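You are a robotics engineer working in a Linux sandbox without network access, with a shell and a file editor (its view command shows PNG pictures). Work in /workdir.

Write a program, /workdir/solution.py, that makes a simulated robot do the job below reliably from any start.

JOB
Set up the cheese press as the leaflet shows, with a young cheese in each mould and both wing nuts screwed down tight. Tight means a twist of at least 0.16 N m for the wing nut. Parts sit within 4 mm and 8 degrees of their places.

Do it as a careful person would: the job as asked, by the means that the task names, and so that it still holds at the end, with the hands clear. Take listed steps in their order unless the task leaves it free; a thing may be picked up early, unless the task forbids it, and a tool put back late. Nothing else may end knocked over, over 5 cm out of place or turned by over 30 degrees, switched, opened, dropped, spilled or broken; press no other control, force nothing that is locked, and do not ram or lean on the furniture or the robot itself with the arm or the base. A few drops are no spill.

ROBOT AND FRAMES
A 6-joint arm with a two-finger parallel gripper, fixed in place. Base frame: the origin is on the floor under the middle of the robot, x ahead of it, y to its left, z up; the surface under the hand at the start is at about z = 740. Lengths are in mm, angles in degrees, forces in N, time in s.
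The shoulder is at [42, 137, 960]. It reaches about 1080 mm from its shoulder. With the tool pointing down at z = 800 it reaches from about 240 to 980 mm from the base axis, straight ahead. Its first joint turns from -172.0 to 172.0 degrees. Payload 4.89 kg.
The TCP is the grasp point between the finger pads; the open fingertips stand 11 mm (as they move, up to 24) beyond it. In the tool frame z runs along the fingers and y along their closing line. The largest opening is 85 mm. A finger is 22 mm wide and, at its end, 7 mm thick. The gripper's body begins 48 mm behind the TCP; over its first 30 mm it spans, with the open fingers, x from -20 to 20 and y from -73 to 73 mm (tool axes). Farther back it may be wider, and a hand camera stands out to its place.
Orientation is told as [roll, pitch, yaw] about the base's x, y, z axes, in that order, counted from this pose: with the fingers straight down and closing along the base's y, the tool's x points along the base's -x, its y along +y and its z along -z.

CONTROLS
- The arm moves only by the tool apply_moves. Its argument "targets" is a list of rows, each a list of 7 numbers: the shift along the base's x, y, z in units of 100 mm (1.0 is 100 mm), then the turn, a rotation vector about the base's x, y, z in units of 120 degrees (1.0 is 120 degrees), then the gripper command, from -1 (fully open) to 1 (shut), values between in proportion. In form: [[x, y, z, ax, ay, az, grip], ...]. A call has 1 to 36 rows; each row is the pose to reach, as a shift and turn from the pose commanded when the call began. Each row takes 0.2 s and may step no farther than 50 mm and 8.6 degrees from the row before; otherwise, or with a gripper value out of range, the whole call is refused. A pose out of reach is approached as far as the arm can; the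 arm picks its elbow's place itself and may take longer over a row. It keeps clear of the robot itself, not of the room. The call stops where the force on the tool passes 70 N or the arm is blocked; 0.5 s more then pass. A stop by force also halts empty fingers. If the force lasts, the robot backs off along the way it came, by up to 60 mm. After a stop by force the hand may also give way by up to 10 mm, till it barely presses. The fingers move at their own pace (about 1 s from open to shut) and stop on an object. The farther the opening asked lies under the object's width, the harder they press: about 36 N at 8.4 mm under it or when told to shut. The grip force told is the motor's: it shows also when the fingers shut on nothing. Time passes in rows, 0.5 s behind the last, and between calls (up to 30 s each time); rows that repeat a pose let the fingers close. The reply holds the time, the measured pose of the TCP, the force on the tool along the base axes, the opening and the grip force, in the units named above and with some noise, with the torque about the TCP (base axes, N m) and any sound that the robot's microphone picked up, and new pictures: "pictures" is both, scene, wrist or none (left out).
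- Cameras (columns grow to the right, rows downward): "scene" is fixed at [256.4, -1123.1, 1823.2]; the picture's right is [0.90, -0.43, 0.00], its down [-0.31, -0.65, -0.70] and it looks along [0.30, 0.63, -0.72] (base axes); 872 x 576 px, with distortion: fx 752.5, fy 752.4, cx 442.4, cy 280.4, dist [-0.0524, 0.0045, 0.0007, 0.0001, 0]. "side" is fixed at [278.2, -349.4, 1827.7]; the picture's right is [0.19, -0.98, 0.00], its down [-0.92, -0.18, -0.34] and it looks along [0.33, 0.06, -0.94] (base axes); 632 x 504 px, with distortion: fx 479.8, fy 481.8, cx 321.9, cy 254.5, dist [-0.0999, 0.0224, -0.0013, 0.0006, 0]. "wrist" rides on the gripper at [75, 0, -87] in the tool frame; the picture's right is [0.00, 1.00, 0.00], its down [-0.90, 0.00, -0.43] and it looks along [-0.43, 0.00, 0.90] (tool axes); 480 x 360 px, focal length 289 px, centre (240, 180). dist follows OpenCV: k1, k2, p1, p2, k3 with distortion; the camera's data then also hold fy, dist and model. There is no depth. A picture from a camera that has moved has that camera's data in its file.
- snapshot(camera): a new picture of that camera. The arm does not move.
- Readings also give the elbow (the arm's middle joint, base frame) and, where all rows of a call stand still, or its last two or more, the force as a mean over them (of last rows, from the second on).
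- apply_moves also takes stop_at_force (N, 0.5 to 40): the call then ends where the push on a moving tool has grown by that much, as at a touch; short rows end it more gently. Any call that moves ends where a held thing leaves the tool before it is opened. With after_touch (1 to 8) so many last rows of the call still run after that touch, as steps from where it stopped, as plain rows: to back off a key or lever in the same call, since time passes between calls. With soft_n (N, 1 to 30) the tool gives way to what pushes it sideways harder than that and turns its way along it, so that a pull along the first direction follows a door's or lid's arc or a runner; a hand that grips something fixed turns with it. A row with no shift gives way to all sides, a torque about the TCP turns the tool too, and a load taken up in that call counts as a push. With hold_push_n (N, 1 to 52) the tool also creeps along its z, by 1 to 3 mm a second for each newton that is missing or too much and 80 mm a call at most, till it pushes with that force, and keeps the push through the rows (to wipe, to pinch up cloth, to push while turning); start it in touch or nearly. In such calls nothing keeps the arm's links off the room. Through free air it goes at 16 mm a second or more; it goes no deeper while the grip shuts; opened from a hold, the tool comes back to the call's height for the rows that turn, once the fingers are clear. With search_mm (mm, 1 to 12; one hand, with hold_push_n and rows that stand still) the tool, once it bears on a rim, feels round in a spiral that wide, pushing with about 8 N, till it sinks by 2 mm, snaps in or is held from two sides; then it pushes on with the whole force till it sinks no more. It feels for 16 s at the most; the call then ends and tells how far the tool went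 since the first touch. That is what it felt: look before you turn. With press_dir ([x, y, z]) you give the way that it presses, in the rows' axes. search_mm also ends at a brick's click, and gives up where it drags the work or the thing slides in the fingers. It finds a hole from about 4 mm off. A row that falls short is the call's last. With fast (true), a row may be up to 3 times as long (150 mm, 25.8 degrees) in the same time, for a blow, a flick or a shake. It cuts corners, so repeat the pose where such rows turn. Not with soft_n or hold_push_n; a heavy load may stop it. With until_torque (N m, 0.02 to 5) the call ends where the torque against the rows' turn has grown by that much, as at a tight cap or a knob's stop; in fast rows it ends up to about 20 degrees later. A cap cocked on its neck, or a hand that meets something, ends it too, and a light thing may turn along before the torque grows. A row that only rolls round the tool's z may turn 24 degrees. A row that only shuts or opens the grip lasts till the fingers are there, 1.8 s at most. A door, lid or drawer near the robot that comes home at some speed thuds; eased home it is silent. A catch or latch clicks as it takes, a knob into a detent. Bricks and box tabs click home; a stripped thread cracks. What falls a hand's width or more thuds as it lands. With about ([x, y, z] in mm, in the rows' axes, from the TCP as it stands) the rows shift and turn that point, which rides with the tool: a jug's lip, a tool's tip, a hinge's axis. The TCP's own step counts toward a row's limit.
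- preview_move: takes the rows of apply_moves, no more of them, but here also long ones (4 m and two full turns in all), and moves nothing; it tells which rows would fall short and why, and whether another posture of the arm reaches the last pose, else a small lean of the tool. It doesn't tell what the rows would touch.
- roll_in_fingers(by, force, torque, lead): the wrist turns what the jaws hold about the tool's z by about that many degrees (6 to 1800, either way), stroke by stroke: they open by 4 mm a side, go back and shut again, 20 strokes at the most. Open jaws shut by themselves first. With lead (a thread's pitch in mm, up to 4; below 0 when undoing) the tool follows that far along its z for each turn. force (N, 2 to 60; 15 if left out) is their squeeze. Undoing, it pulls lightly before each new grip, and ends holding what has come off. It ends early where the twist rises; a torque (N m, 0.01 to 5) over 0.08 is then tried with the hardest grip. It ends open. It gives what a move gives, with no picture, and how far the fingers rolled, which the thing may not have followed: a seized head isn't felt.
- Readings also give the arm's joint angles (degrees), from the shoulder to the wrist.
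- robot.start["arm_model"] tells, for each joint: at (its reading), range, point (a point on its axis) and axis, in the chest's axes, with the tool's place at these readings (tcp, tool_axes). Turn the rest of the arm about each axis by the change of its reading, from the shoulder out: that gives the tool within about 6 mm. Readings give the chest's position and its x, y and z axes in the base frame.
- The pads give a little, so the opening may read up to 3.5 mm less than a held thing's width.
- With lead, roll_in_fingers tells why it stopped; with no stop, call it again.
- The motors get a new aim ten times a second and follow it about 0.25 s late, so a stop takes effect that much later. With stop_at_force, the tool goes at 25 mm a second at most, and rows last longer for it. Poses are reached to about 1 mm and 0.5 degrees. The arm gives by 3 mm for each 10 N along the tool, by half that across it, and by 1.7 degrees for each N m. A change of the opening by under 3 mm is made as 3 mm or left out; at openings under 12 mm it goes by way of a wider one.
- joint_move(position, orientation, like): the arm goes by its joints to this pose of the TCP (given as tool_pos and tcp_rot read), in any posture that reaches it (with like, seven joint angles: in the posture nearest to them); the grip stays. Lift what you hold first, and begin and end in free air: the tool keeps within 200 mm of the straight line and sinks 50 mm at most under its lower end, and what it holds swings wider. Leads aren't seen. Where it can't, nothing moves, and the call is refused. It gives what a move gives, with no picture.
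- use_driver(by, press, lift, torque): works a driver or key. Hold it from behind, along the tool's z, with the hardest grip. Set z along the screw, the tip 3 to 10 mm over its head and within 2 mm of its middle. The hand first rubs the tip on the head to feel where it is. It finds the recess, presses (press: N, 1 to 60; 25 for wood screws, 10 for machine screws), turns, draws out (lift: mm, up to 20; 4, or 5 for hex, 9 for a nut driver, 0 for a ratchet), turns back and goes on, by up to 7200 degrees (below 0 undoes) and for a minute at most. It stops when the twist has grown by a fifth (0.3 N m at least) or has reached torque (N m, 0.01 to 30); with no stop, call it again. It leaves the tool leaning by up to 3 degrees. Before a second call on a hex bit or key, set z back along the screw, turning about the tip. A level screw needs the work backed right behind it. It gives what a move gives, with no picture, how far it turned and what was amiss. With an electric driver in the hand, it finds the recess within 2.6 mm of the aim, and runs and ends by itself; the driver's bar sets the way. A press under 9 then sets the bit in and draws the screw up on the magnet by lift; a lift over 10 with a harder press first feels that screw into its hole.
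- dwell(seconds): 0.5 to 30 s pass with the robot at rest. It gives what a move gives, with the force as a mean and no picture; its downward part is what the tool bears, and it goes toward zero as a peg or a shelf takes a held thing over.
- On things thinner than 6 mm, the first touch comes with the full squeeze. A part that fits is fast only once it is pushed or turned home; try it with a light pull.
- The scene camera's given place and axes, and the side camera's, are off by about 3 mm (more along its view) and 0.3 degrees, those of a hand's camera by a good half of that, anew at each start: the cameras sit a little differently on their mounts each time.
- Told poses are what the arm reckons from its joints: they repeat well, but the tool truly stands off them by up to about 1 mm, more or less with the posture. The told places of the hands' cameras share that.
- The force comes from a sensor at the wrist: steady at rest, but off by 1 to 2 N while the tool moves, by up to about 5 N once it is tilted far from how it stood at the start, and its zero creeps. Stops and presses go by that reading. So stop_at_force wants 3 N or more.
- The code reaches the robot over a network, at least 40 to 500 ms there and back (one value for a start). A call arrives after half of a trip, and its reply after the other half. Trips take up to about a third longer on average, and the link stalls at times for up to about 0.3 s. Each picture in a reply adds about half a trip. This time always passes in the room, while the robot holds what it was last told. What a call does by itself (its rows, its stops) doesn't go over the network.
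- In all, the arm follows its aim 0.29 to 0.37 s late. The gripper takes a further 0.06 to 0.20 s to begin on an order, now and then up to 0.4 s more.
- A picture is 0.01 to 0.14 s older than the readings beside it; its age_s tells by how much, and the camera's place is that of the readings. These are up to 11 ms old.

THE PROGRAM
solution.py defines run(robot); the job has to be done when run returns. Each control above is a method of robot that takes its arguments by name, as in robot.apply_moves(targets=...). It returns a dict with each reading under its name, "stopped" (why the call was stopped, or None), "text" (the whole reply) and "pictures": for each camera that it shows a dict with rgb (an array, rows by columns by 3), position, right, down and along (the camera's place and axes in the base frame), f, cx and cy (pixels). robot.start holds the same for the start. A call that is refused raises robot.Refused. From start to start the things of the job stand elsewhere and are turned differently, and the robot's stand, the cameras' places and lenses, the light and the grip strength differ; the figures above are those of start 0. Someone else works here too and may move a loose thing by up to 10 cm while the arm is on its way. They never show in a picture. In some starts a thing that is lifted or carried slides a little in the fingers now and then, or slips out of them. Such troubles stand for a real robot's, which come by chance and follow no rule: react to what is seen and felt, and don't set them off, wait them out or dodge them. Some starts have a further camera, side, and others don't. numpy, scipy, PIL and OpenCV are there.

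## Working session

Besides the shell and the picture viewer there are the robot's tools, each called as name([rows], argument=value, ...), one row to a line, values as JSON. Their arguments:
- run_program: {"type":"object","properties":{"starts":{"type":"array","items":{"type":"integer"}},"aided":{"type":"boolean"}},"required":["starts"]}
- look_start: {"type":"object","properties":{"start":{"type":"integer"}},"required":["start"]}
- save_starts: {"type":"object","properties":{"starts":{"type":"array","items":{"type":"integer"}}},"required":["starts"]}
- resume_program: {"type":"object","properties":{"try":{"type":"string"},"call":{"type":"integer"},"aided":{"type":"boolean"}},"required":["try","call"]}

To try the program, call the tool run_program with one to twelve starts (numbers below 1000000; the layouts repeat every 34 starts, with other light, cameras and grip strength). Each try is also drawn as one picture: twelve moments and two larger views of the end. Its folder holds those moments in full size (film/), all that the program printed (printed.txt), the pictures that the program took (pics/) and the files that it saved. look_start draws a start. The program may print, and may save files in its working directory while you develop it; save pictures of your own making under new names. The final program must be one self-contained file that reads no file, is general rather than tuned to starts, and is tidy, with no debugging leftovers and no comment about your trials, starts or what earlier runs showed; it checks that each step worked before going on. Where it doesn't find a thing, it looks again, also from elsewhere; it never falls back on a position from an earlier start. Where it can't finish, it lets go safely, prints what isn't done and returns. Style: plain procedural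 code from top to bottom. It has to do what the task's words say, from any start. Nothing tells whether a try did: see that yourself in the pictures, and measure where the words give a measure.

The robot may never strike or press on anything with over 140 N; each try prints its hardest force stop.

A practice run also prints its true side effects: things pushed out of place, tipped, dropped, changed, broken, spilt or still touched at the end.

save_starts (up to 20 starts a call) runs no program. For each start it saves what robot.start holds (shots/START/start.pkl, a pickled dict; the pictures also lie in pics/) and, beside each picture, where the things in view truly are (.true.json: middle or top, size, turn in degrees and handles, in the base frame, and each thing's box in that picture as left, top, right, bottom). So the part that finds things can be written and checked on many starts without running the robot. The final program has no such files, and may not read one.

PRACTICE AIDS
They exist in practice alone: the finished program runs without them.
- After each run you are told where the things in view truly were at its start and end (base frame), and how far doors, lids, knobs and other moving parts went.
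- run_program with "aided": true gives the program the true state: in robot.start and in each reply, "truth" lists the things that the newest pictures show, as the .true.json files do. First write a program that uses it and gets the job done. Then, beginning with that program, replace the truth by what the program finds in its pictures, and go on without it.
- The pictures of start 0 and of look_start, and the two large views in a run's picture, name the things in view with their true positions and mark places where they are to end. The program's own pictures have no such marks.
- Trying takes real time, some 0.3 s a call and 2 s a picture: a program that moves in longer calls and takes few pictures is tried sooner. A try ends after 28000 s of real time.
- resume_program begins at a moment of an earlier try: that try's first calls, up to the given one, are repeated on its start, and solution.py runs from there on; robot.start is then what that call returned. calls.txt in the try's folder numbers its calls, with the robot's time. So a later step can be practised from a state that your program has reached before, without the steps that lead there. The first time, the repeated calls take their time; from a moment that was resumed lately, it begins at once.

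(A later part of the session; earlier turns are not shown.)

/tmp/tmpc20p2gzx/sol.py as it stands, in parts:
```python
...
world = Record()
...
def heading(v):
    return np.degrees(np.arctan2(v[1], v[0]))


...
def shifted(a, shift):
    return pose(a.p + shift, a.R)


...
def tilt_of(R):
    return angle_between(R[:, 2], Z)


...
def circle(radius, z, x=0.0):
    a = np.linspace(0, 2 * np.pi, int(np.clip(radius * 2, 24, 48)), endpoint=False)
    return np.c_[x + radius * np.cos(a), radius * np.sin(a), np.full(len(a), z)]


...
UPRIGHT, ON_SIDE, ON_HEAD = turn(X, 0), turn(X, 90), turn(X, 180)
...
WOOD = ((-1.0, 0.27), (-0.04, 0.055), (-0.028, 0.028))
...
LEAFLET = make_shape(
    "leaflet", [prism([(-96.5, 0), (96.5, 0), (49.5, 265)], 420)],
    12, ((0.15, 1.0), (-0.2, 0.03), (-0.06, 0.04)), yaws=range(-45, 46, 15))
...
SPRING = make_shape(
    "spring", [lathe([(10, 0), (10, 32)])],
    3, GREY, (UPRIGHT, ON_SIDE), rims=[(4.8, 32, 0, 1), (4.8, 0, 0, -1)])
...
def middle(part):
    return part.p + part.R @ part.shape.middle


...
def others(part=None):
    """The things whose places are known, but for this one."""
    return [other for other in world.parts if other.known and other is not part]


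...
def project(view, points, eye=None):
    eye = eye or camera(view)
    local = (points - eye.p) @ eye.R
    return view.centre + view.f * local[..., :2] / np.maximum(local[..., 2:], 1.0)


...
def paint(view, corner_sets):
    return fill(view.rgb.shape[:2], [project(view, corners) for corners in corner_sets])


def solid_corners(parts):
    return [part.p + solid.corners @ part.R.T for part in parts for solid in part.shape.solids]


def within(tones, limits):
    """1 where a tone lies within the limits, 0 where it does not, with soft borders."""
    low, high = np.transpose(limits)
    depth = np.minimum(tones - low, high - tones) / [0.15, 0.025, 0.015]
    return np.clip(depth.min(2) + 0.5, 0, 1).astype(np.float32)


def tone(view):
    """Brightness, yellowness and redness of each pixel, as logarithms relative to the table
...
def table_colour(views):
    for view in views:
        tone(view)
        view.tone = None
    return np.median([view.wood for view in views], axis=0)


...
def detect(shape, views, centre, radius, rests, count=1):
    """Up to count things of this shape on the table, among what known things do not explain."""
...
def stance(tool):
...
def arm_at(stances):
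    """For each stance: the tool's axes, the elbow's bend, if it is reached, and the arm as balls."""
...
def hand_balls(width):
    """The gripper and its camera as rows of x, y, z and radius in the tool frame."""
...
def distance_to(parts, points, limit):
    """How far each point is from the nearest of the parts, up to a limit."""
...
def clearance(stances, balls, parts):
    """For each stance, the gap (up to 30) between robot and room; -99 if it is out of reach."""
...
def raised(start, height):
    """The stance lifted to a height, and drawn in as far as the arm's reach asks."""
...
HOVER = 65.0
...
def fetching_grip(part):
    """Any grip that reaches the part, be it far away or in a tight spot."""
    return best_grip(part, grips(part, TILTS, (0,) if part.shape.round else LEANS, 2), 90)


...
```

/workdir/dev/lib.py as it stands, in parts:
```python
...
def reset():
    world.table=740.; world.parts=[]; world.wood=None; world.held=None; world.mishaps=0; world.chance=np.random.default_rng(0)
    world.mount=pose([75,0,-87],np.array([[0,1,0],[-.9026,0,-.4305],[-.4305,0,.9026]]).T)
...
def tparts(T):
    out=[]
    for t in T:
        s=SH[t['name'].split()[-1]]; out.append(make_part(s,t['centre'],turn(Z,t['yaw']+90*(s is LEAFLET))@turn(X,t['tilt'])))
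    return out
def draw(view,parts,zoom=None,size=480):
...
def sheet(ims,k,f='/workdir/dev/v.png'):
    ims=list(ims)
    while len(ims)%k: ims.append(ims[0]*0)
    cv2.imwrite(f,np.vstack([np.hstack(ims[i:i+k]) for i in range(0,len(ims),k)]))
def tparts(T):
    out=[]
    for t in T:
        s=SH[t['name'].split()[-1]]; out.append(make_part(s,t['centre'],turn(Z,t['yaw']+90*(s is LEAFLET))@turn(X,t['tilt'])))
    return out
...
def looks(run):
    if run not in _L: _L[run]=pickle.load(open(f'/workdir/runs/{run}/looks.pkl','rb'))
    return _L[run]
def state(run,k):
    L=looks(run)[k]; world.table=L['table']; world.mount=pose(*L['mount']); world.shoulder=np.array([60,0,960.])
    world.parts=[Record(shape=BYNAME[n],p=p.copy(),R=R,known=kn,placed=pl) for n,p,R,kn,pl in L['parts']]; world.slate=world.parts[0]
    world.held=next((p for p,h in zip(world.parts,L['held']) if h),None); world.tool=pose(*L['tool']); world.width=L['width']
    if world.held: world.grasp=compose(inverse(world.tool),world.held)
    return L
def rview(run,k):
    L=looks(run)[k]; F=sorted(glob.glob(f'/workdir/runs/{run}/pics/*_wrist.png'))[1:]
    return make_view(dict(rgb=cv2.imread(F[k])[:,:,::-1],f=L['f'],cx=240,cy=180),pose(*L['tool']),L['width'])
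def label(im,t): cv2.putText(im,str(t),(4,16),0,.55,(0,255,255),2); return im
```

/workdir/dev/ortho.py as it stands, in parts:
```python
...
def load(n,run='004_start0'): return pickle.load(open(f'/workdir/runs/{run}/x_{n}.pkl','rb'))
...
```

```bash
cd /workdir && grep -v '^    [0-9]' runs/022_start77/log.txt | grep -n -B13 -A3 'rolled over' | cut -c1-200 | sed -e 's/\[4.0, 4.0, 0, 0, 0, 8\]//' | head -100
```

```text
110-  fit wing nut v1  s=0.44 moved [1.9, 0.5, 0.0] [-0.0, -0.0, 7.9] at [608.0, 421.9, 753.5] err [1.1, 0.8, -1.7] tilt 123.0/90 dyaw 4.6
111-  fit wing nut v1  s=0.52 moved [-0.7, -1.3, 0.0] [0.0, -0.0, 0.3] at [604.9, 421.2, 753.5] err [-1.4, -0.9, -1.7] tilt 123.0/90 dyaw -3.1
112-level_wings wing nut cpu 24
113-  fit wing nut v1  s=0.70 moved [-0.1, 0.2, 0.0] [0.0, -0.0, -0.5] at [604.9, 421.2, 749.4] err [0.0, 0.4, 0.4] tilt 90.0/90 dyaw -0.1
114-  fit wing nut v1  s=0.71 moved [-0.1, 0.2, 0.0] [0.0, -0.0, -0.5] at [604.9, 421.2, 749.4] err [0.0, 0.4, 0.4] tilt 90.0/90 dyaw -0.1
115-  fit wing nut v1  s=0.71 moved [-0.2, 0.7, 0.0] [-0.0, 0.0, 2.3] at [605.1, 421.3, 749.3] err [-0.1, 0.9, 0.3] tilt 90.0/90 dyaw 2.7
116-  fit wing nut v1  s=0.72 moved [-0.2, 0.7, 0.0] [0.0, 0.0, 2.3] at [605.1, 421.3, 749.3] err [-0.1, 0.9, 0.3] tilt 90.0/90 dyaw 2.6
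117-  fit wing nut v1  s=0.63 moved [-0.5, 1.0, 0.0] [0.0, 0.0, 2.4] at [604.8, 421.5, 749.4] err [-0.3, 1.2, 0.4] tilt 90.0/90 dyaw 2.8
118-  fit wing nut v1  s=0.63 moved [-0.5, 1.0, 0.0] [0.0, 0.0, 2.5] at [604.8, 421.5, 749.4] err [-0.3, 1.2, 0.4] tilt 90.0/90 dyaw 2.8
119-  fit wing nut v1  s=0.70 moved [-0.1, 0.2, 0.0] [-0.0, 0.0, -0.5] at [604.9, 421.2, 749.4] err [0.0, 0.4, 0.4] tilt 90.0/90 dyaw -0.1
120-  fit wing nut v1  s=0.71 moved [-0.1, 0.2, 0.0] [-0.0, -0.0, -0.5] at [604.9, 421.2, 749.4] err [0.0, 0.4, 0.4] tilt 90.0/90 dyaw -0.1
121-  fit wing nut v1  s=0.44 moved [2.0, 0.7, 0.0] [0.0, 0.0, 3.2] at [609.0, 422.0, 753.5] err [2.2, 0.9, -1.7] tilt 123.0/90 dyaw 3.6
122-  fit wing nut v1  s=0.42 moved [0.4, 0.5, 0.0] [0.0, -0.0, 4.3] at [607.5, 421.6, 753.5] err [0.6, 0.6, -1.7] tilt 123.0/90 dyaw 4.7
123:!! level_wings the wing nut has rolled over
124-recover cpu 24
125-take wing nut tilt-30 c26 cpu 25
126-  fit wing nut v1  s=0.79 moved [0.2, -0.2, 0.0] [0.0, 0.0, -2.1] at [605.1, 421.4, 749.3] err [0.1, 0.7, 0.3] tilt 90.0/90 dyaw 0.6
127-  fit wing nut v1  s=0.79 moved [0.2, -0.2, 0.0] [0.0, 0.0, -2.0] at [605.1, 421.4, 749.3] err [0.1, 0.7, 0.3] tilt 90.0/90 dyaw 0.6
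128-  fit wing nut v1  s=0.79 moved [0.2, -0.2, 0.0] [-0.0, 0.0, -2.1] at [605.1, 421.4, 749.3] err [0.1, 0.7, 0.3] tilt 90.0/90 dyaw 0.6
129-  fit wing nut v1  s=0.79 moved [0.2, -0.2, 0.0] [-0.0, 0.0, -2.0] at [605.1, 421.4, 749.3] err [0.1, 0.7, 0.3] tilt 90.0/90 dyaw 0.6
130-  fit wing nut v1  s=0.66 moved [-0.1, 0.0, 0.0] [0.0, 0.0, -2.4] at [604.8, 421.7, 749.4] err [-0.1, 0.9, 0.4] tilt 90.0/90 dyaw 0.2
131-  fit wing nut v1  s=0.67 moved [-0.1, 0.0, 0.0] [-0.0, -0.0, -2.4] at [604.8, 421.7, 749.4] err [-0.2, 0.9, 0.4] tilt 90.0/90 dyaw 0.2
132-  fit wing nut v1  s=0.81 moved [0.2, -0.5, 0.0] [-0.0, -0.0, -2.8] at [605.0, 421.2, 749.4] err [0.2, 0.4, 0.4] tilt 90.0/90 dyaw -0.2
133-  fit wing nut v1  s=0.81 moved [0.2, -0.5, 0.0] [0.0, 0.0, -2.8] at [605.0, 421.2, 749.4] err [0.2, 0.3, 0.4] tilt 90.0/90 dyaw -0.1
134-  fit wing nut v1  s=0.56 moved [0.1, -0.3, 0.0] [0.0, 0.0, -3.1] at [606.5, 422.3, 753.5] err [0.0, 0.5, -1.7] tilt 123.0/90 dyaw -0.5
135-  fit wing nut v1  s=0.56 moved [0.1, -0.3, 0.0] [0.0, -0.0, -3.3] at [606.5, 422.3, 753.5] err [0.0, 0.5, -1.7] tilt 123.0/90 dyaw -0.6
136:!! take the wing nut has rolled over
137-recover cpu 25
138-level_wings wing nut cpu 25
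139-  fit wing nut v1  s=0.70 moved [0.1, 0.1, 0.0] [0.0, 0.0, 0.5] at [605.1, 421.3, 749.4] err [0.2, 0.5, 0.4] tilt 90.0/90 dyaw 0.3
140-  fit wing nut v1  s=0.70 moved [0.1, 0.1, 0.0] [0.0, 0.0, 0.5] at [605.1, 421.3, 749.4] err [0.2, 0.5, 0.4] tilt 90.0/90 dyaw 0.3
141-  fit wing nut v1  s=0.74 moved [0.0, 0.5, 0.0] [0.0, 0.0, 3.0] at [605.3, 421.3, 749.3] err [0.2, 0.9, 0.3] tilt 90.0/90 dyaw 2.8
142-  fit wing nut v1  s=0.73 moved [0.0, 0.5, 0.0] [0.0, -0.0, 2.9] at [605.3, 421.3, 749.3] err [0.2, 0.9, 0.3] tilt 90.0/90 dyaw 2.7
143-  fit wing nut v1  s=0.62 moved [-0.3, 0.9, 0.0] [-0.0, 0.0, 3.2] at [605.0, 421.6, 749.4] err [-0.1, 1.2, 0.4] tilt 90.0/90 dyaw 3.0
144-  fit wing nut v1  s=0.61 moved [-0.3, 0.9, 0.0] [-0.0, -0.0, 3.1] at [605.1, 421.6, 749.4] err [-0.1, 1.2, 0.4] tilt 90.0/90 dyaw 2.9
145-  fit wing nut v1  s=0.70 moved [0.1, 0.1, 0.0] [0.0, 0.0, 0.5] at [605.1, 421.3, 749.4] err [0.2, 0.5, 0.4] tilt 90.0/90 dyaw 0.3
146-  fit wing nut v1  s=0.70 moved [0.1, 0.1, 0.0] [-0.0, 0.0, 0.5] at [605.1, 421.3, 749.4] err [0.2, 0.5, 0.4] tilt 90.0/90 dyaw 0.3
147-  fit wing nut v1  s=0.47 moved [2.1, 0.6, 0.0] [0.0, -0.0, 3.8] at [609.1, 422.1, 753.5] err [2.3, 1.0, -1.7] tilt 123.0/90 dyaw 3.6
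148-  fit wing nut v1  s=0.44 moved [0.6, 0.4, 0.0] [0.0, -0.0, 4.7] at [607.6, 421.8, 753.5] err [0.7, 0.8, -1.7] tilt 123.0/90 dyaw 4.5
149:!! level_wings the wing nut has rolled over
150-recover cpu 26
151-take wing nut tilt-30 c26 cpu 26
152-  fit wing nut v1  s=0.75 moved [0.3, -0.2, 0.0] [0.0, 0.0, -2.7] at [605.3, 421.5, 749.3] err [0.4, 0.7, 0.3] tilt 90.0/90 dyaw 0.2
153-  fit wing nut v1  s=0.76 moved [0.3, -0.2, 0.0] [0.0, -0.0, -2.7] at [605.3, 421.5, 749.3] err [0.4, 0.7, 0.3] tilt 90.0/90 dyaw 0.1
154-  fit wing nut v1  s=0.75 moved [0.3, -0.2, 0.0] [0.0, 0.0, -2.7] at [605.3, 421.5, 749.3] err [0.4, 0.7, 0.3] tilt 90.0/90 dyaw 0.2
155-  fit wing nut v1  s=0.76 moved [0.3, -0.2, 0.0] [0.0, 0.0, -2.7] at [605.3, 421.5, 749.3] err [0.4, 0.7, 0.3] tilt 90.0/90 dyaw 0.1
156-  fit wing nut v1  s=0.63 moved [0.2, -0.4, 0.0] [-0.0, 0.0, -3.4] at [605.2, 421.5, 749.4] err [0.3, 0.5, 0.4] tilt 90.0/90 dyaw -0.6
157-  fit wing nut v1  s=0.68 moved [0.0, -0.2, 0.0] [0.0, 0.0, -3.4] at [605.0, 421.7, 749.4] err [0.2, 0.7, 0.4] tilt 90.0/90 dyaw -0.5
158-  fit wing nut v1  s=0.83 moved [0.2, -0.5, 0.0] [0.0, -0.0, -3.2] at [605.2, 421.4, 749.4] err [0.3, 0.4, 0.4] tilt 90.0/90 dyaw -0.4
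159-  fit wing nut v1  s=0.83 moved [0.2, -0.5, 0.0] [0.0, -0.0, -3.2] at [605.2, 421.4, 749.4] err [0.3, 0.4, 0.4] tilt 90.0/90 dyaw -0.4
160-  fit wing nut v1  s=0.61 moved [0.0, 0.2, 0.0] [0.0, 0.0, -5.0] at [606.6, 423.1, 753.5] err [0.2, 1.1, -1.7] tilt 123.0/90 dyaw -2.2
161-  fit wing nut v1  s=0.61 moved [0.0, 0.1, 0.0] [0.0, 0.0, -4.9] at [606.5, 423.0, 753.5] err [0.2, 1.0, -1.7] tilt 123.0/90 dyaw -2.1
162:!! take the wing nut has rolled over
163-recover cpu 26
164-level_wings wing nut cpu 26
165-  fit wing nut v1  s=0.75 moved [-0.2, -0.4, 0.0] [0.0, -0.0, 0.3] at [605.0, 420.9, 749.4] err [0.1, 0.0, 0.4] tilt 90.0/90 dyaw -0.1
```

```bash
cd /workdir && cat > dev/t18.py <<'E'
from lib import *
import pickle
run='022_start52'; n=len(looks(run)); L=state(run,n-1)
st=pickle.load(open('/workdir/shots/18/start.pkl','rb'))
print(np.add(st["chest position"], st["arm_model"]["point"][0]))
print(open(f'/workdir/runs/{run}/calls.txt').read()[:600])
for p in world.parts: print(p.shape.name,p.p.round(),round(heading(p.R[:,0])),round(tilt_of(p.R)),p.known)
E
cd dev && python3 t18.py; ls ../runs/022_start52; tail -5 ../runs/022_start52/log.txt | cut -c1-250
```

```text
[ 60.    0.  960.1]
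1 2.4 s apply_moves
2 2.5 s snapshot
3 4.8 s apply_moves
4 4.8 s snapshot
5 7.6 s apply_moves
6 7.7 s snapshot
7 10.4 s apply_moves
8 10.5 s snapshot
9 12.9 s apply_moves
10 13.0 s snapshot
11 15.4 s apply_moves
12 15.4 s snapshot
13 18.0 s apply_moves
14 18.1 s snapshot
15 34.2 s apply_moves
16 34.3 s snapshot
17 39.6 s apply_moves
18 41.3 s apply_moves
19 45.2 s apply_moves
20 45.3 s snapshot
21 49.3 s apply_moves
22 49.4 s snapshot
23 53.4 s apply_moves
24 53.5 s snapshot
25 56.1 s apply_moves
26 56.1 s snapshot
27 60.1 s apply_moves
28 60.2 s snapshot
29 64.2 s apply_moves
30 64.3 s snapsh
slate [739. 376. 740.] 89 0 True
leaflet [989.  82. 740.] -1 0 True
tray [559. 412. 740.] 102 0 True
bar [840. 365. 740.] 91 0 True
mould [746.  21. 740.] 0 0 True
follower [638. 126. 740.] -30 0 True
cheese [757. 152. 740.] 0 0 True
spring [607. 624. 740.] 0 0 True
wing nut [539. 101. 740.] 154 0 True
mould [513. 226. 740.] -30 0 True
follower [616.  22. 740.] 0 0 True
cheese [538. 578. 740.] 0 0 True
spring [583. 194. 740.] 0 0 True
wing nut [965. 367. 754.] 104 123 True
calls.txt
film
film.png
log.txt
looks.pkl
pics
printed.txt
solution.py
!! take no free way for the arm
    150 t297.7 n2 [853.6, 464.5, 938.6] [-0.1, -29.8, -37.9] F [0.7, -0.1, 1.5] T -0.02 w 56.0 0.2 
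    151 t299.4 n5 [852.9, 464.3, 1003.5] [-0.1, -29.8, -37.9] F [0.3, 0.1, 0.8] T -0.04 w 56.0 0.0 
    152 t303.2 n15 [419.8, 232.6, 1130.4] [-0.1, -0.3, 0.1] F [0.3, 0.4, -0.1] T -0.01 w 56.0 0.1 
    153 LOOK 54
```

```bash
cd /workdir && cat > dev/t18.py <<'E'
from lib import *
import pickle
run='022_start52'; n=len(looks(run)); L=state(run,n-2)
world.wall=1112; world.aim=world.tool; world.opening=56
nut=world.parts[-1]
def why(st,b,parts):
    a=arm_at(st[None]); c=np.vstack([a.balls[0],st[:3]+b[:,:3]@a.R[0].T]); r=np.r_[a.radii,b[:,3]]
    if not a.reached[0]: return f'unreached bend {a.bend[0]:.0f} {np.degrees(st[3:]).round()}'
    L=[(c[:,2]-740-r+15*(r<8),'table'),(world.wall-c[:,0]-r,'wall')]+[(distance_to([o],c,90)-r,o.shape.name) for o in parts]
    d,n=min(L,key=lambda l:l[0].min()); return f'{d.min():.0f} {n} ball{d.argmin()} bend {a.bend[0]:.0f}'
g=fetching_grip(nut); print(g.tilt,g.cost,g.tool.p,g.width)
balls=hand_balls(g.opening); parts=others()
a,b=stance(world.aim),stance(shifted(g.tool,HOVER*Z))
print(why(stance(g.tool),balls,others(nut)))
print('  from',a[:3].round(),np.degrees(a[3:]).round(),why(a,balls,parts),'to',b[:3].round(),np.degrees(b[3:]).round(),why(b,balls,parts))
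for h in 740+np.array([150,180,210,270,340,440]):
    cs=[a,raised(a,h),raised(b,h),b]; path=np.vstack([np.linspace(c,d,20) for c,d in zip(cs,cs[1:])]); gg=clearance(path,balls,parts); k=gg.argmin(); print('     ',h,raised(b,h)[:3].round(),k,path[k,:3].round(),why(path[k],balls,parts))
E
cd dev && python3 t18.py
```

```text
Traceback (most recent call last):
  File "/workdir/dev/t18.py", line 11, in <module>
    g=fetching_grip(nut); print(g.tilt,g.cost,g.tool.p,g.width)
  File "/tmp/tmp79x9gzy5/sol.py", line 742, in fetching_grip
    return best_grip(part, grips(part, TILTS, (0,) if part.shape.round else LEANS, 2), 90)
  File "/tmp/tmp79x9gzy5/sol.py", line 692, in best_grip
    for k in np.argsort(costs + world.chance.uniform(0, 5 * world.mishaps, len(costs))):
                                ^^^^^^^^^^^^
AttributeError: 'types.SimpleNamespace' object has no attribute 'chance'
```

```bash
cd /workdir/dev && sed -i 's/^run=/reset(); run=/' t18.py && python3 t18.py
```

```text
20 8.0 [977.26 370.19 765.42] 44
2 leaflet ball98 bend 21
  from [854. 464. 939.] [-13. 117.  64.] 25 slate ball0 bend 28 to [977. 370. 830.] [-20.  90.   0.] 2 leaflet ball98 bend 19
      890 [970. 367. 890.] 59 [977. 370. 830.] 2 leaflet ball98 bend 19
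      920 [962. 364. 920.] 59 [977. 370. 830.] 2 leaflet ball98 bend 19
      950 [959. 363. 950.] 59 [977. 370. 830.] 2 leaflet ball98 bend 19
      1010 [ 944.  357. 1010.] 59 [977. 370. 830.] 2 leaflet ball98 bend 19
      1080 [ 918.  346. 1080.] 59 [977. 370. 830.] 2 leaflet ball98 bend 19
      1180 [ 873.  328. 1180.] 59 [977. 370. 830.] 2 leaflet ball98 bend 19
```

```bash
cd /workdir && grep -n -E 'LOOK|!!|recover|search_table|detect spring' runs/022_start93/log.txt | sed -n 28,75p | cut -c1-120 | tr '\n' ';' | sed -e 's/  */ /g'; cat dev/t10.py; cat dev/t16.py
```

```text
107: 60 LOOK 25;121: 63 LOOK 26;124: 65 LOOK 27;130: 69 LOOK 28;138: 74 LOOK 29;143: 76 LOOK 30;149: 79 LOOK 31;151:!! take the spring has shifted;152:recover cpu 31;156: 83 LOOK 32;158: 85 LOOK 33;160: 87 LOOK 34;162: detect spring [];163:search_table cpu 34;165: 89 LOOK 35;167: 91 LOOK 36;169: 93 LOOK 37;171: 95 LOOK 38;173: 97 LOOK 39;175: 99 LOOK 40;176: detect spring [];177: detect spring [];179: 101 LOOK 41;181: 103 LOOK 42;183: 105 LOOK 43;185: 107 LOOK 44;187: 109 LOOK 45;189: 111 LOOK 46;190: detect spring [];191: detect spring [([967.4, -186.0, 749.7], 2, 90)];194: 113 LOOK 47;202:!! drag_clear the top of the spring was not felt;203:recover cpu 42;207: 119 LOOK 48;209: 121 LOOK 49;211: 123 LOOK 50;215: detect spring [];216:search_table cpu 44;218: 125 LOOK 51;220: 127 LOOK 52;222: 129 LOOK 53;224: 131 LOOK 54;226: 133 LOOK 55;228: 135 LOOK 56;229: detect spring [];230: detect spring [];232: 137 LOOK 57;234: 139 LOOK 58;from lib import *
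ims=[]
for a in sys.argv[1:]:
    if '_' in a: run=a; continue
    k=int(a); reset(); state(run,k); v=rview(run,k); P=[world.held] if world.held else [min(others(),key=lambda p:length(middle(p)-world.tool.p))]
    ims.append(label(draw(v,P,zoom=P[0],size=320),run[4:]+' '+a))
sheet(ims,4)
from lib import *
for run in sys.argv[2:]:
  for dz in eval(sys.argv[1]):
    reset(); L=looks(run); T={}
    for l in L[:7]:
        for t in l['truth']: T[tuple(t['centre'])]=t
    state(run,0); world.mount=compose(world.mount,pose([0,0,dz],np.eye(3))); m0=world.mount; world.wood=None
    V=[rview(run,k) for k in range(7)]; world.aim=V[0].tool; it=iter([V[1:7],[],[]])
    sol.overview=lambda s,*a:V[:1] if len(s)==1 else next(it)
    try: find_everything()
    except Exception as e: print('  ',e)
    E=[min(length((middle(p)-t['centre'])[:2]) for t in T.values()) for p in others() if p.shape is not LEAFLET]
    print(run,dz,'mount',((world.mount.p-m0.p)@m0.R).round(1),'n',len(others()),f'err mean {np.mean(E):.1f} max {max(E):.1f}','supp',np.array([support(p,V[1:]) for p in others()]).round(2),flush=True)
```

```bash
cd /workdir/dev && cat > t19.py <<'E'
from lib import *
reset(); run='022_start93'; ims=[]
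for k in (31,32,33,34,38,44,47,46,39):
    state(run,k); v=rview(run,k); im=np.ascontiguousarray(v.rgb[:,:,::-1]).astype(np.uint8)
    for q,c in (([1059,309,756],(0,0,255)),([967,-186,750],(255,0,0))):
        u=project(v,np.array(q,float)); cv2.circle(im,(int(u[0]),int(u[1])),18,c,1)
    ims.append(label(im,k))
sheet(ims,3)
E
python3 t19.py
```

```text
(no output)
```

View /workdir/dev/v.png

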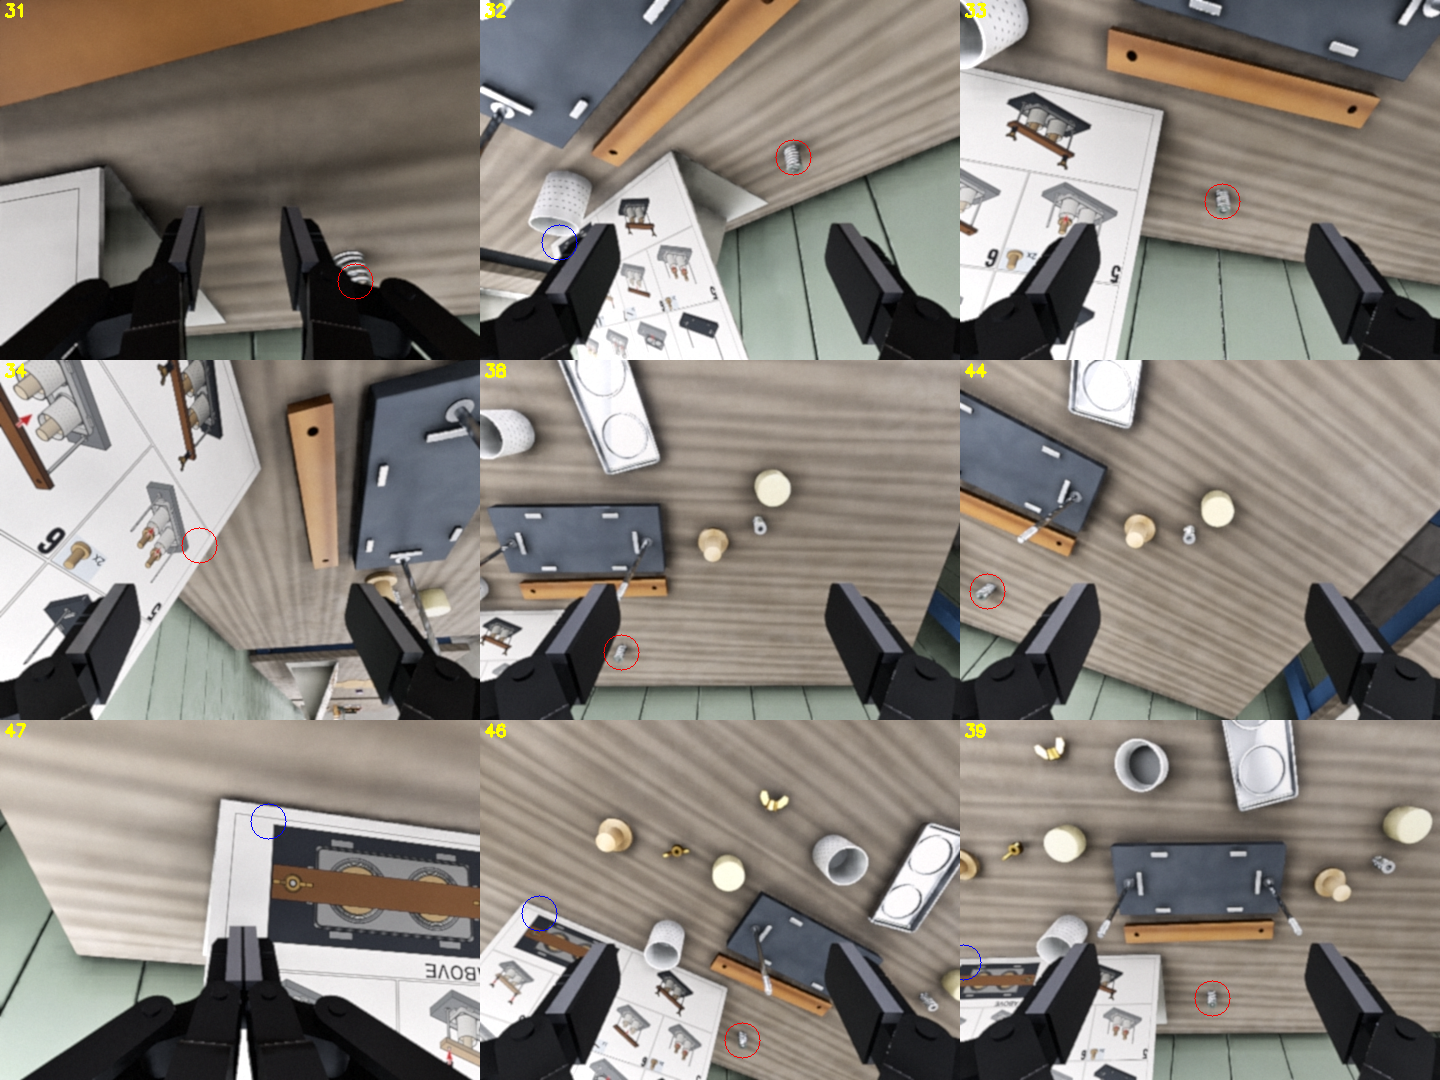

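```bash
cd /workdir/dev && cat > t19.py <<'E'
from lib import *
reset(); run='022_start93'; ims=[]
state(run,1); world.wood=table_colour([rview(run,k) for k in range(1,7)])
for k in (33,46,47,40):
    state(run,k); v=rview(run,k); ims.append(cv2.resize(draw(v,[world.parts[1]]),(640,480)))
state(run,34); V=[rview(run,k) for k in (32,33,34)]
sp=[p for p in world.parts if p.shape is SPRING and p.p[0]>900][0]; sp.known=False
for v in V[:2]:
    t=tone(v); own=within(t,SPRING.colour); wood=within(t,WOOD)
    ims.append(cv2.resize((np.dstack([own*(1-wood),wood,0*own])*v.clear[...,None]*255).astype(np.uint8),(640,480)))
sheet(ims,3)
OM=sol.outline_match
def om(shape,spot,rest,layers):
    r=OM(shape,spot,rest,layers); print('  ',spot.round(),round(tilt_of(rest)),round(r.score,2),r.settled,middle(r.part).round()); return r
sol.outline_match=om
print(detect(SPRING,V,np.array([986,256,760.]),260,SPRING.rests))
print(world.parts[1].p,heading(world.parts[1].R[:,0]))
E
python3 t19.py | cut -c1-200
```

```text
   [1054.  308.  756.] 0 0.68 True [1058.  308.  756.]
   [1054.  308.  756.] 90 0.56 False [1063.  305.  750.]
   [1063.  305.  756.] 90 0.55 True [1063.  305.  750.]
   [958. 204. 756.] 0 0.35 False [974. 196. 756.]
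   [974. 196. 756.] 0 0.41 False [988. 196. 756.]
   [988. 196. 756.] 0 0.4 True [988. 196. 756.]
   [958. 204. 756.] 90 0.49 False [967. 196. 750.]
   [967. 196. 756.] 90 0.49 True [967. 196. 750.]
   [874. 152. 756.] 0 0.23 False [886. 168. 756.]
   [886. 168. 756.] 0 0.31 False [900. 170. 756.]
   [900. 170. 756.] 0 0.32 True [901. 172. 756.]
   [874. 152. 756.] 90 0.34 False [888. 160. 750.]
   [888. 160. 756.] 90 0.36 False [895. 150. 750.]
   [895. 150. 756.] 90 0.34 False [888. 160. 750.]
   [862. 396. 756.] 0 0.26 False [862. 380. 756.]
   [862. 380. 756.] 0 0.25 True [862. 378. 756.]
   [862. 396. 756.] 90 0.36 False [860. 387. 750.]
   [860. 387. 756.] 90 0.36 True [860. 387. 750.]
   [922. 284. 756.] 0 0.17 False [920. 269. 756.]
   [922. 284. 756.] 90 0.22 False [919. 298. 750.]
   [919. 298. 756.] 90 0.22 True [919. 299. 750.]
[]
[1063.62   -1.98  739.7 ] 3.845557767031957
```

View /workdir/dev/v.png

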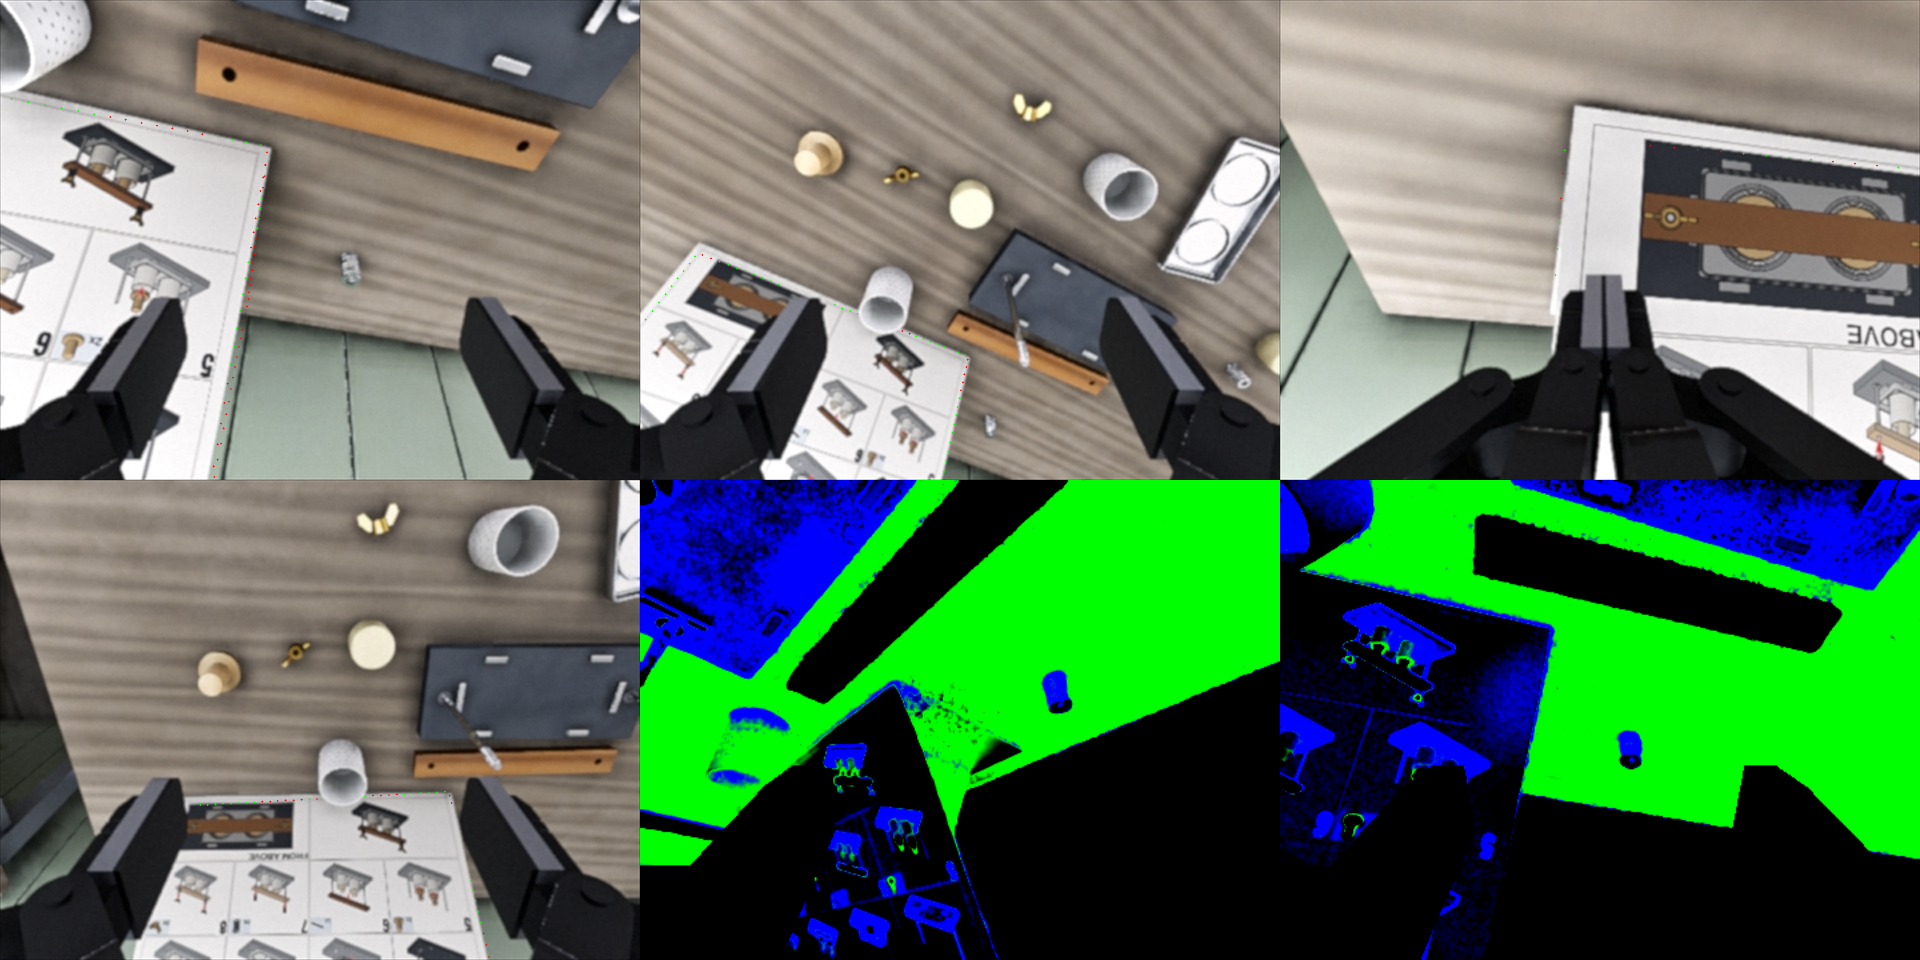

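```bash
cd /workdir/dev && ls -d ../runs/*/ | while read d; do [ -f $d/looks.pkl ] && basename $d; done | tr '\n' ' '; cat > t20.py <<'E'
from lib import *
OM=sol.outline_match; FT=sol.fit_on_table
for run in sys.argv[1:]:
    reset(); L=looks(run); state(run,min(8,len(L)-1)); mount=world.mount
    V=[rview(run,k) for k in range(1,7)]; world.wood=table_colour(V); lf=world.parts[1]; was=(lf.known,lf.p.round(),round(heading(lf.R[:,0]),1))
    for p in world.parts[1:]: p.known=False
    log=[]
    def om(*a):
        r=OM(*a); log.append(f'{r.score:.2f}'); return r
    def ft(p,*a):
        b=p.p.round(),round(heading(p.R[:,0])); s=FT(p,*a); log.append(f'[{b[0][:2]} {b[1]} > {p.p.round()[:2]} {heading(p.R[:,0]):.1f} e{s:.2f}]'); return s
    sol.outline_match=om; sol.fit_on_table=ft
    f=detect(LEAFLET,V,np.array([700,V[-1].tool.p[1]+270]),800,[UPRIGHT])
    T=[(t['centre'],t['yaw']) for l in L for t in (l['truth'] or []) if 'leaflet' in t['name']][:1]
    print(run,len(f),T,' '.join(log),flush=True)
E
OMP_NUM_THREADS=1 python3 t20.py $(ls ../runs | grep -E '^022|^019') | cut -c1-260
```

```text
010_start0 010_start10 010_start14 010_start2 010_start24 010_start33 013_start0 013_start10 013_start14 013_start2 013_start3 013_start33 013_start5 013_start7 014_start14 014_start33 014_start7 015_start24 015_start33 015_start5 015_start7 016_start24 016_start33 016_start5 016_start7 017_start14 017_start24 017_start33 017_start7 019_start34 019_start42 019_start45 019_start47 019_start51 019_start52 019_start56 019_start63 019_start64 019_start65 020_start3 020_start52 021_start3 021_start30 021_start52 022_start47 022_start52 022_start56 022_start64 022_start74 022_start77 022_start80 022_start84 022_start89 022_start93 022_start95 022_start97 019_start34 1 [([917.0, -529.0,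 873.0], -91.0)] 0.62 0.62 [[ 912. -527.] -2 > [ 921. -528.] -1.1 e0.86] 0.19
019_start42 1 [([1010.0, -75.0, 873.0], -87.0)] 0.66 0.65 [[1015.  -73.] 4 > [1024.  -75.] 5.1 e0.59] 0.17
019_start45 1 [([993.0, -74.0, 873.0], -93.0)] 0.63 0.63 [[996. -79.] -4 > [998. -76.] -3.0 e0.59] 0.18 0.24 0.29 0.29 0.18
019_start47 0 [([1042.0, 51.0, 873.0], -89.0)] 0.64 0.64 [[1048.   54.] 0 > [1057.   54.] 3.7 e0.52] 0.23 0.22
019_start51 1 [([1039.0, -107.0, 873.0], -86.0)] 0.66 0.69 [[1040. -105.] 4 > [1046. -104.] 4.7 e0.60] 0.18
019_start52 1 [([984.0, 82.0, 873.0], -91.0)] 0.67 0.67 [[988.  83.] -2 > [989.  83.] -1.0 e0.70] 0.22 0.22 0.22
019_start56 1 [([1092.0, 68.0, 873.0], -85.0)] 0.58 [[1095.   73.] 5 > [1098.   71.] 5.1 e0.92] 0.22
019_start63 1 [([993.0, -130.0, 873.0], -92.0)] 0.65 0.63 [[ 996. -134.] -2 > [ 995. -134.] -2.4 e0.77] 0.14 0.11
019_start64 1 [([1063.0, -29.0, 873.0], -91.0)] 0.68 0.68 [[1068.  -22.] 0 > [1077.  -26.] 1.2 e0.59] 0.19 0.26 0.26
019_start65 1 [([991.0, 33.0, 873.0], -92.0)] 0.63 0.66 [[992.  35.] -2 > [997.  31.] -1.6 e0.90] 0.19 0.37 0.38
022_start47 0 [([1042.0, 51.0, 873.0], -89.0)] 0.64 0.63 [[1048.   50.] 0 > [1053.   52.] 3.3 e0.54] 0.23 0.22
022_start52 1 [([984.0, 82.0, 873.0], -91.0)] 0.67 0.67 [[984.  83.] -2 > [987.  82.] -0.9 e0.88] 0.21 0.26 0.46 [[933.  79.] -16 > [941.  74.] -17.2 e0.25]
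022_start56 1 [([1092.0, 68.0, 873.0], -85.0)] 0.53 0.57 [[1098.   70.] 2 > [1099.   71.] 4.7 e0.88] 0.19
022_start64 1 [([1063.0, -29.0, 873.0], -91.0)] 0.69 0.68 [[1064.  -29.] 0 > [1070.  -28.] -1.0 e0.80] 0.19 0.26 0.26
022_start74 0 [([993.0, -11.0, 873.0], -95.0)] 0.40 0.38 0.19
022_start77 1 [([979.0, -62.0, 873.0], -91.0)] 0.67 0.67 [[980. -60.] -2 > [981. -64.] -1.2 e0.74] 0.14 0.14
022_start80 1 [([889.0, -77.0, 873.0], -94.0)] 0.67 0.68 [[892. -75.] -4 > [893. -75.] -3.9 e0.60] 0.26 0.32 0.38
022_start84 1 [([1006.0, -91.0, 873.0], -86.0)] 0.64 0.68 [[1004.  -95.] 2 > [1015.  -90.] 5.6 e0.63] 0.20 0.41 0.40 0.27 0.28 0.28
022_start89 1 [([1049.0, -134.0, 873.0], -90.0)] 0.61 0.62 [[1048. -138.] -2 > [1054. -136.] 0.5 e0.70] 0.19 0.12
022_start93 0 [([1053.0, -3.0, 873.0], -89.0)] 0.56 0.56 [[1047.   -2.] -2 > [1060.   -1.] 3.7 e0.53] 0.17 0.16
022_start95 1 [([928.0, -143.0, 873.0], -89.0)] 0.54 0.56 [[ 927. -147.] 2 > [ 930. -144.] 1.1 e0.70] 0.17
022_start97 1 [([993.0, -130.0, 873.0], -92.0)] 0.66 0.64 [[ 996. -127.] -2 > [ 996. -128.] -2.0 e0.68] 0.16 0.11
```

```bash
cd /workdir/dev && cat > t19.py <<'E'
from lib import *
reset(); run='022_start74'; ims=[]
state(run,1); V=[rview(run,k) for k in range(1,7)]; world.wood=table_colour(V)
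for v in V[3:]:
    ims.append(np.ascontiguousarray(v.rgb[:,:,::-1]).astype(np.uint8))
for v in V[3:]:
    t=tone(v); own=within(t,LEAFLET.colour); wood=within(t,WOOD)
    ims.append((np.dstack([own*(1-wood),wood,0*own])*v.clear[...,None]*255).astype(np.uint8))
sheet(ims,3)
for run in sys.argv[1:]:
    reset(); L=looks(run); state(run,min(8,len(L)-1)); V=[rview(run,k) for k in range(1,7)]; world.wood=table_colour(V)
    T=[t for l in L for t in (l['truth'] or []) if 'leaflet' in t['name']][:1]; lf=tparts(T)[0]
    px=np.vstack([tone(v)[cv2.erode(paint(v,solid_corners([lf]))*v.clear,np.ones((9,9)))>0] for v in V])
    print(run,np.percentile(px,[15,50,85],axis=0).T.round(2).tolist())
E
OMP_NUM_THREADS=1 python3 t19.py $(ls ../runs | grep -E '^022')
```

```text
022_start47 [[-0.25, 0.45, 0.52], [-0.1, -0.04, -0.03], [-0.02, -0.01, -0.0]]
022_start52 [[-0.26, 0.4, 0.47], [-0.11, -0.06, -0.04], [-0.02, -0.01, -0.0]]
022_start56 [[-0.24, 0.37, 0.48], [-0.08, -0.02, -0.01], [-0.01, -0.0, 0.01]]
022_start64 [[-0.25, 0.49, 0.61], [-0.1, -0.02, -0.01], [-0.02, -0.01, -0.0]]
022_start74 [[-0.41, 0.04, 0.5], [-0.1, -0.06, -0.01], [-0.01, -0.0, 0.0]]
022_start77 [[-0.25, 0.41, 0.5], [-0.12, -0.07, -0.04], [-0.01, -0.0, 0.01]]
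022_start80 [[-0.13, 0.4, 0.56], [-0.07, -0.02, -0.01], [-0.03, -0.02, -0.01]]
022_start84 [[-0.36, 0.39, 0.46], [-0.14, -0.08, -0.06], [-0.01, -0.0, 0.0]]
022_start89 [[-0.26, 0.4, 0.46], [-0.11, -0.06, -0.03], [-0.03, -0.02, -0.0]]
022_start93 [[-0.26, 0.45, 0.54], [-0.09, -0.01, -0.0], [-0.02, -0.02, -0.01]]
022_start95 [[-0.16, 0.32, 0.44], [-0.09, -0.03, -0.02], [-0.02, -0.01, 0.01]]
022_start97 [[-0.27, 0.39, 0.51], [-0.1, -0.04, -0.03], [-0.03, -0.02, -0.01]]
```

View /workdir/dev/v.png

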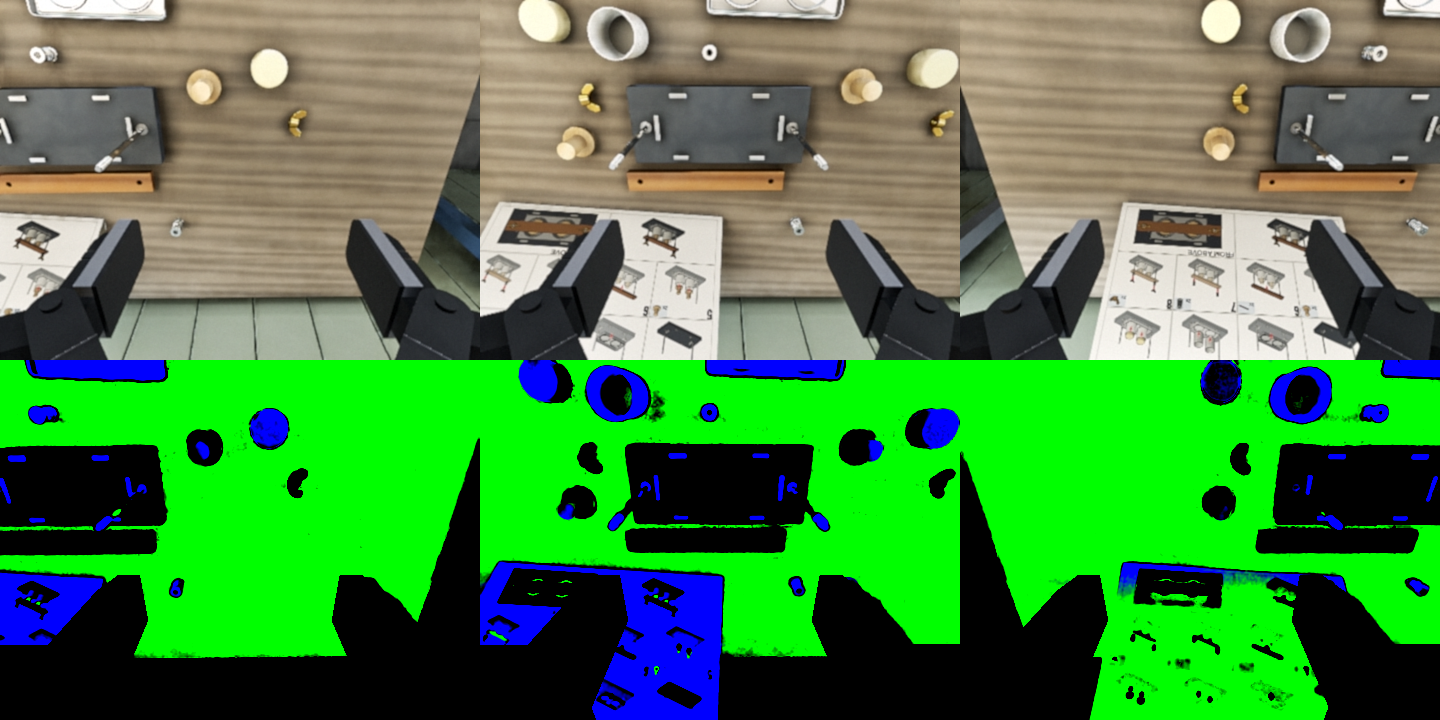

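```bash
cd /workdir && python3 - <<'E'
import re,glob,numpy as np,collections
D=collections.defaultdict(list)
for f in glob.glob('runs/02[12]_*/log.txt')+glob.glob('runs/019_*/log.txt'):
    for l in open(f):
        m=re.match(r'  fit (.+?) v(\d+) (\[.*?\]) s=([\d.]+) .* err \[(.*?)\] tilt ([\d.]+)/(\d+)',l)
        if m:
            e=np.array(eval(m[5])); ok=np.linalg.norm(e[:2])<1.8 and abs(float(m[6])-float(m[7]))<6
            kind={'[4.0':'table','[1.5':'near'}.get(m[3].split(',')[0],'other')
            if m[3].startswith('[1.5, 1.5, 1.5'): kind='seated'
            D[m[1],kind,ok].append(float(m[4]))
for k in sorted(D):
    if k[1]!='other': print(k,len(D[k]),np.percentile(D[k],[0,5,25,50,75,100]).round(2))
E
grep -l leant runs/02*/log.txt; grep -h leant runs/02*/log.txt | cut -c1-330 | head -5
```

```text
('bar', 'near', np.False_) 1 [0.85 0.85 0.85 0.85 0.85 0.85]
('bar', 'near', True) 25 [0.72 0.78 0.89 0.94 0.95 0.97]
('bar', 'seated', np.False_) 2 [0.86 0.86 0.86 0.87 0.88 0.88]
('bar', 'seated', True) 14 [0.82 0.84 0.86 0.88 0.89 0.9 ]
('bar', 'table', np.False_) 10 [0.56 0.59 0.81 0.85 0.9  0.92]
('bar', 'table', True) 60 [0.81 0.88 0.91 0.92 0.96 0.97]
('cheese', 'near', np.False_) 3 [0.   0.08 0.38 0.76 0.81 0.86]
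('cheese', 'near', True) 38 [0.76 0.78 0.8  0.83 0.84 0.87]
('cheese', 'table', np.False_) 14 [0.04 0.37 0.75 0.86 0.9  0.95]
('cheese', 'table', True) 93 [0.59 0.86 0.86 0.86 0.87 0.96]
('follower', 'near', True) 45 [0.47 0.7  0.78 0.82 0.84 0.89]
('follower', 'seated', True) 34 [0.66 0.67 0.68 0.7  0.73 0.76]
('follower', 'table', np.False_) 23 [0.38 0.41 0.56 0.68 0.76 0.82]
('follower', 'table', True) 108 [0.57 0.7  0.79 0.83 0.86 0.9 ]
('leaflet', 'table', np.False_) 1 [0.9 0.9 0.9 0.9 0.9 0.9]
('mould', 'near', np.False_) 6 [0.63 0.66 0.76 0.78 0.79 0.81]
('mould', 'near', True) 81 [0.45 0.53 0.72 0.81 0.86 0.91]
('mould', 'seated', True) 35 [0.59 0.73 0.8  0.86 0.88 0.9 ]
('mould', 'table', np.False_) 53 [0.33 0.37 0.55 0.74 0.83 0.92]
('mould', 'table', True) 94 [0.58 0.73 0.8  0.88 0.91 0.94]
('slate', 'table', np.False_) 21 [0.36 0.43 0.46 0.55 0.63 0.9 ]
('slate', 'table', True) 38 [0.51 0.56 0.68 0.77 0.88 0.92]
('spring', 'near', np.False_) 6 [0.   0.15 0.61 0.68 0.74 0.81]
('spring', 'near', True) 40 [0.45 0.67 0.73 0.76 0.78 0.82]
('spring', 'seated', np.False_) 3 [0.39 0.41 0.5  0.6  0.61 0.62]
('spring', 'seated', True) 29 [0.42 0.47 0.65 0.68 0.73 0.81]
('spring', 'table', np.False_) 36 [0.01 0.29 0.41 0.61 0.79 0.91]
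('spring', 'table', True) 109 [0.53 0.6  0.73 0.77 0.8  0.91]
('tray', 'near', np.False_) 2 [0.5  0.51 0.55 0.6  0.66 0.71]
('tray', 'near', True) 38 [0.59 0.6  0.65 0.7  0.75 0.79]
('tray', 'seated', np.False_) 1 [0.53 0.53 0.53 0.53 0.53 0.53]
('tray', 'seated', True) 19 [0.66 0.68 0.76 0.78 0.8  0.83]
('tray', 'table', np.False_) 6 [0.54 0.56 0.62 0.65 0.68 0.74]
('tray', 'table', True) 37 [0.61 0.66 0.72 0.78 0.81 0.84]
('wing nut', 'near', np.False_) 14 [0.   0.37 0.62 0.67 0.76 0.83]
('wing nut', 'near', True) 74 [0.   0.65 0.75 0.79 0.82 0.93]
('wing nut', 'seated', True) 30 [0.76 0.78 0.83 0.85 0.87 0.91]
('wing nut', 'table', np.False_) 367 [0.   0.18 0.32 0.41 0.48 0.87]
('wing nut', 'table', True) 553 [0.23 0.43 0.62 0.75 0.81 0.92]
```

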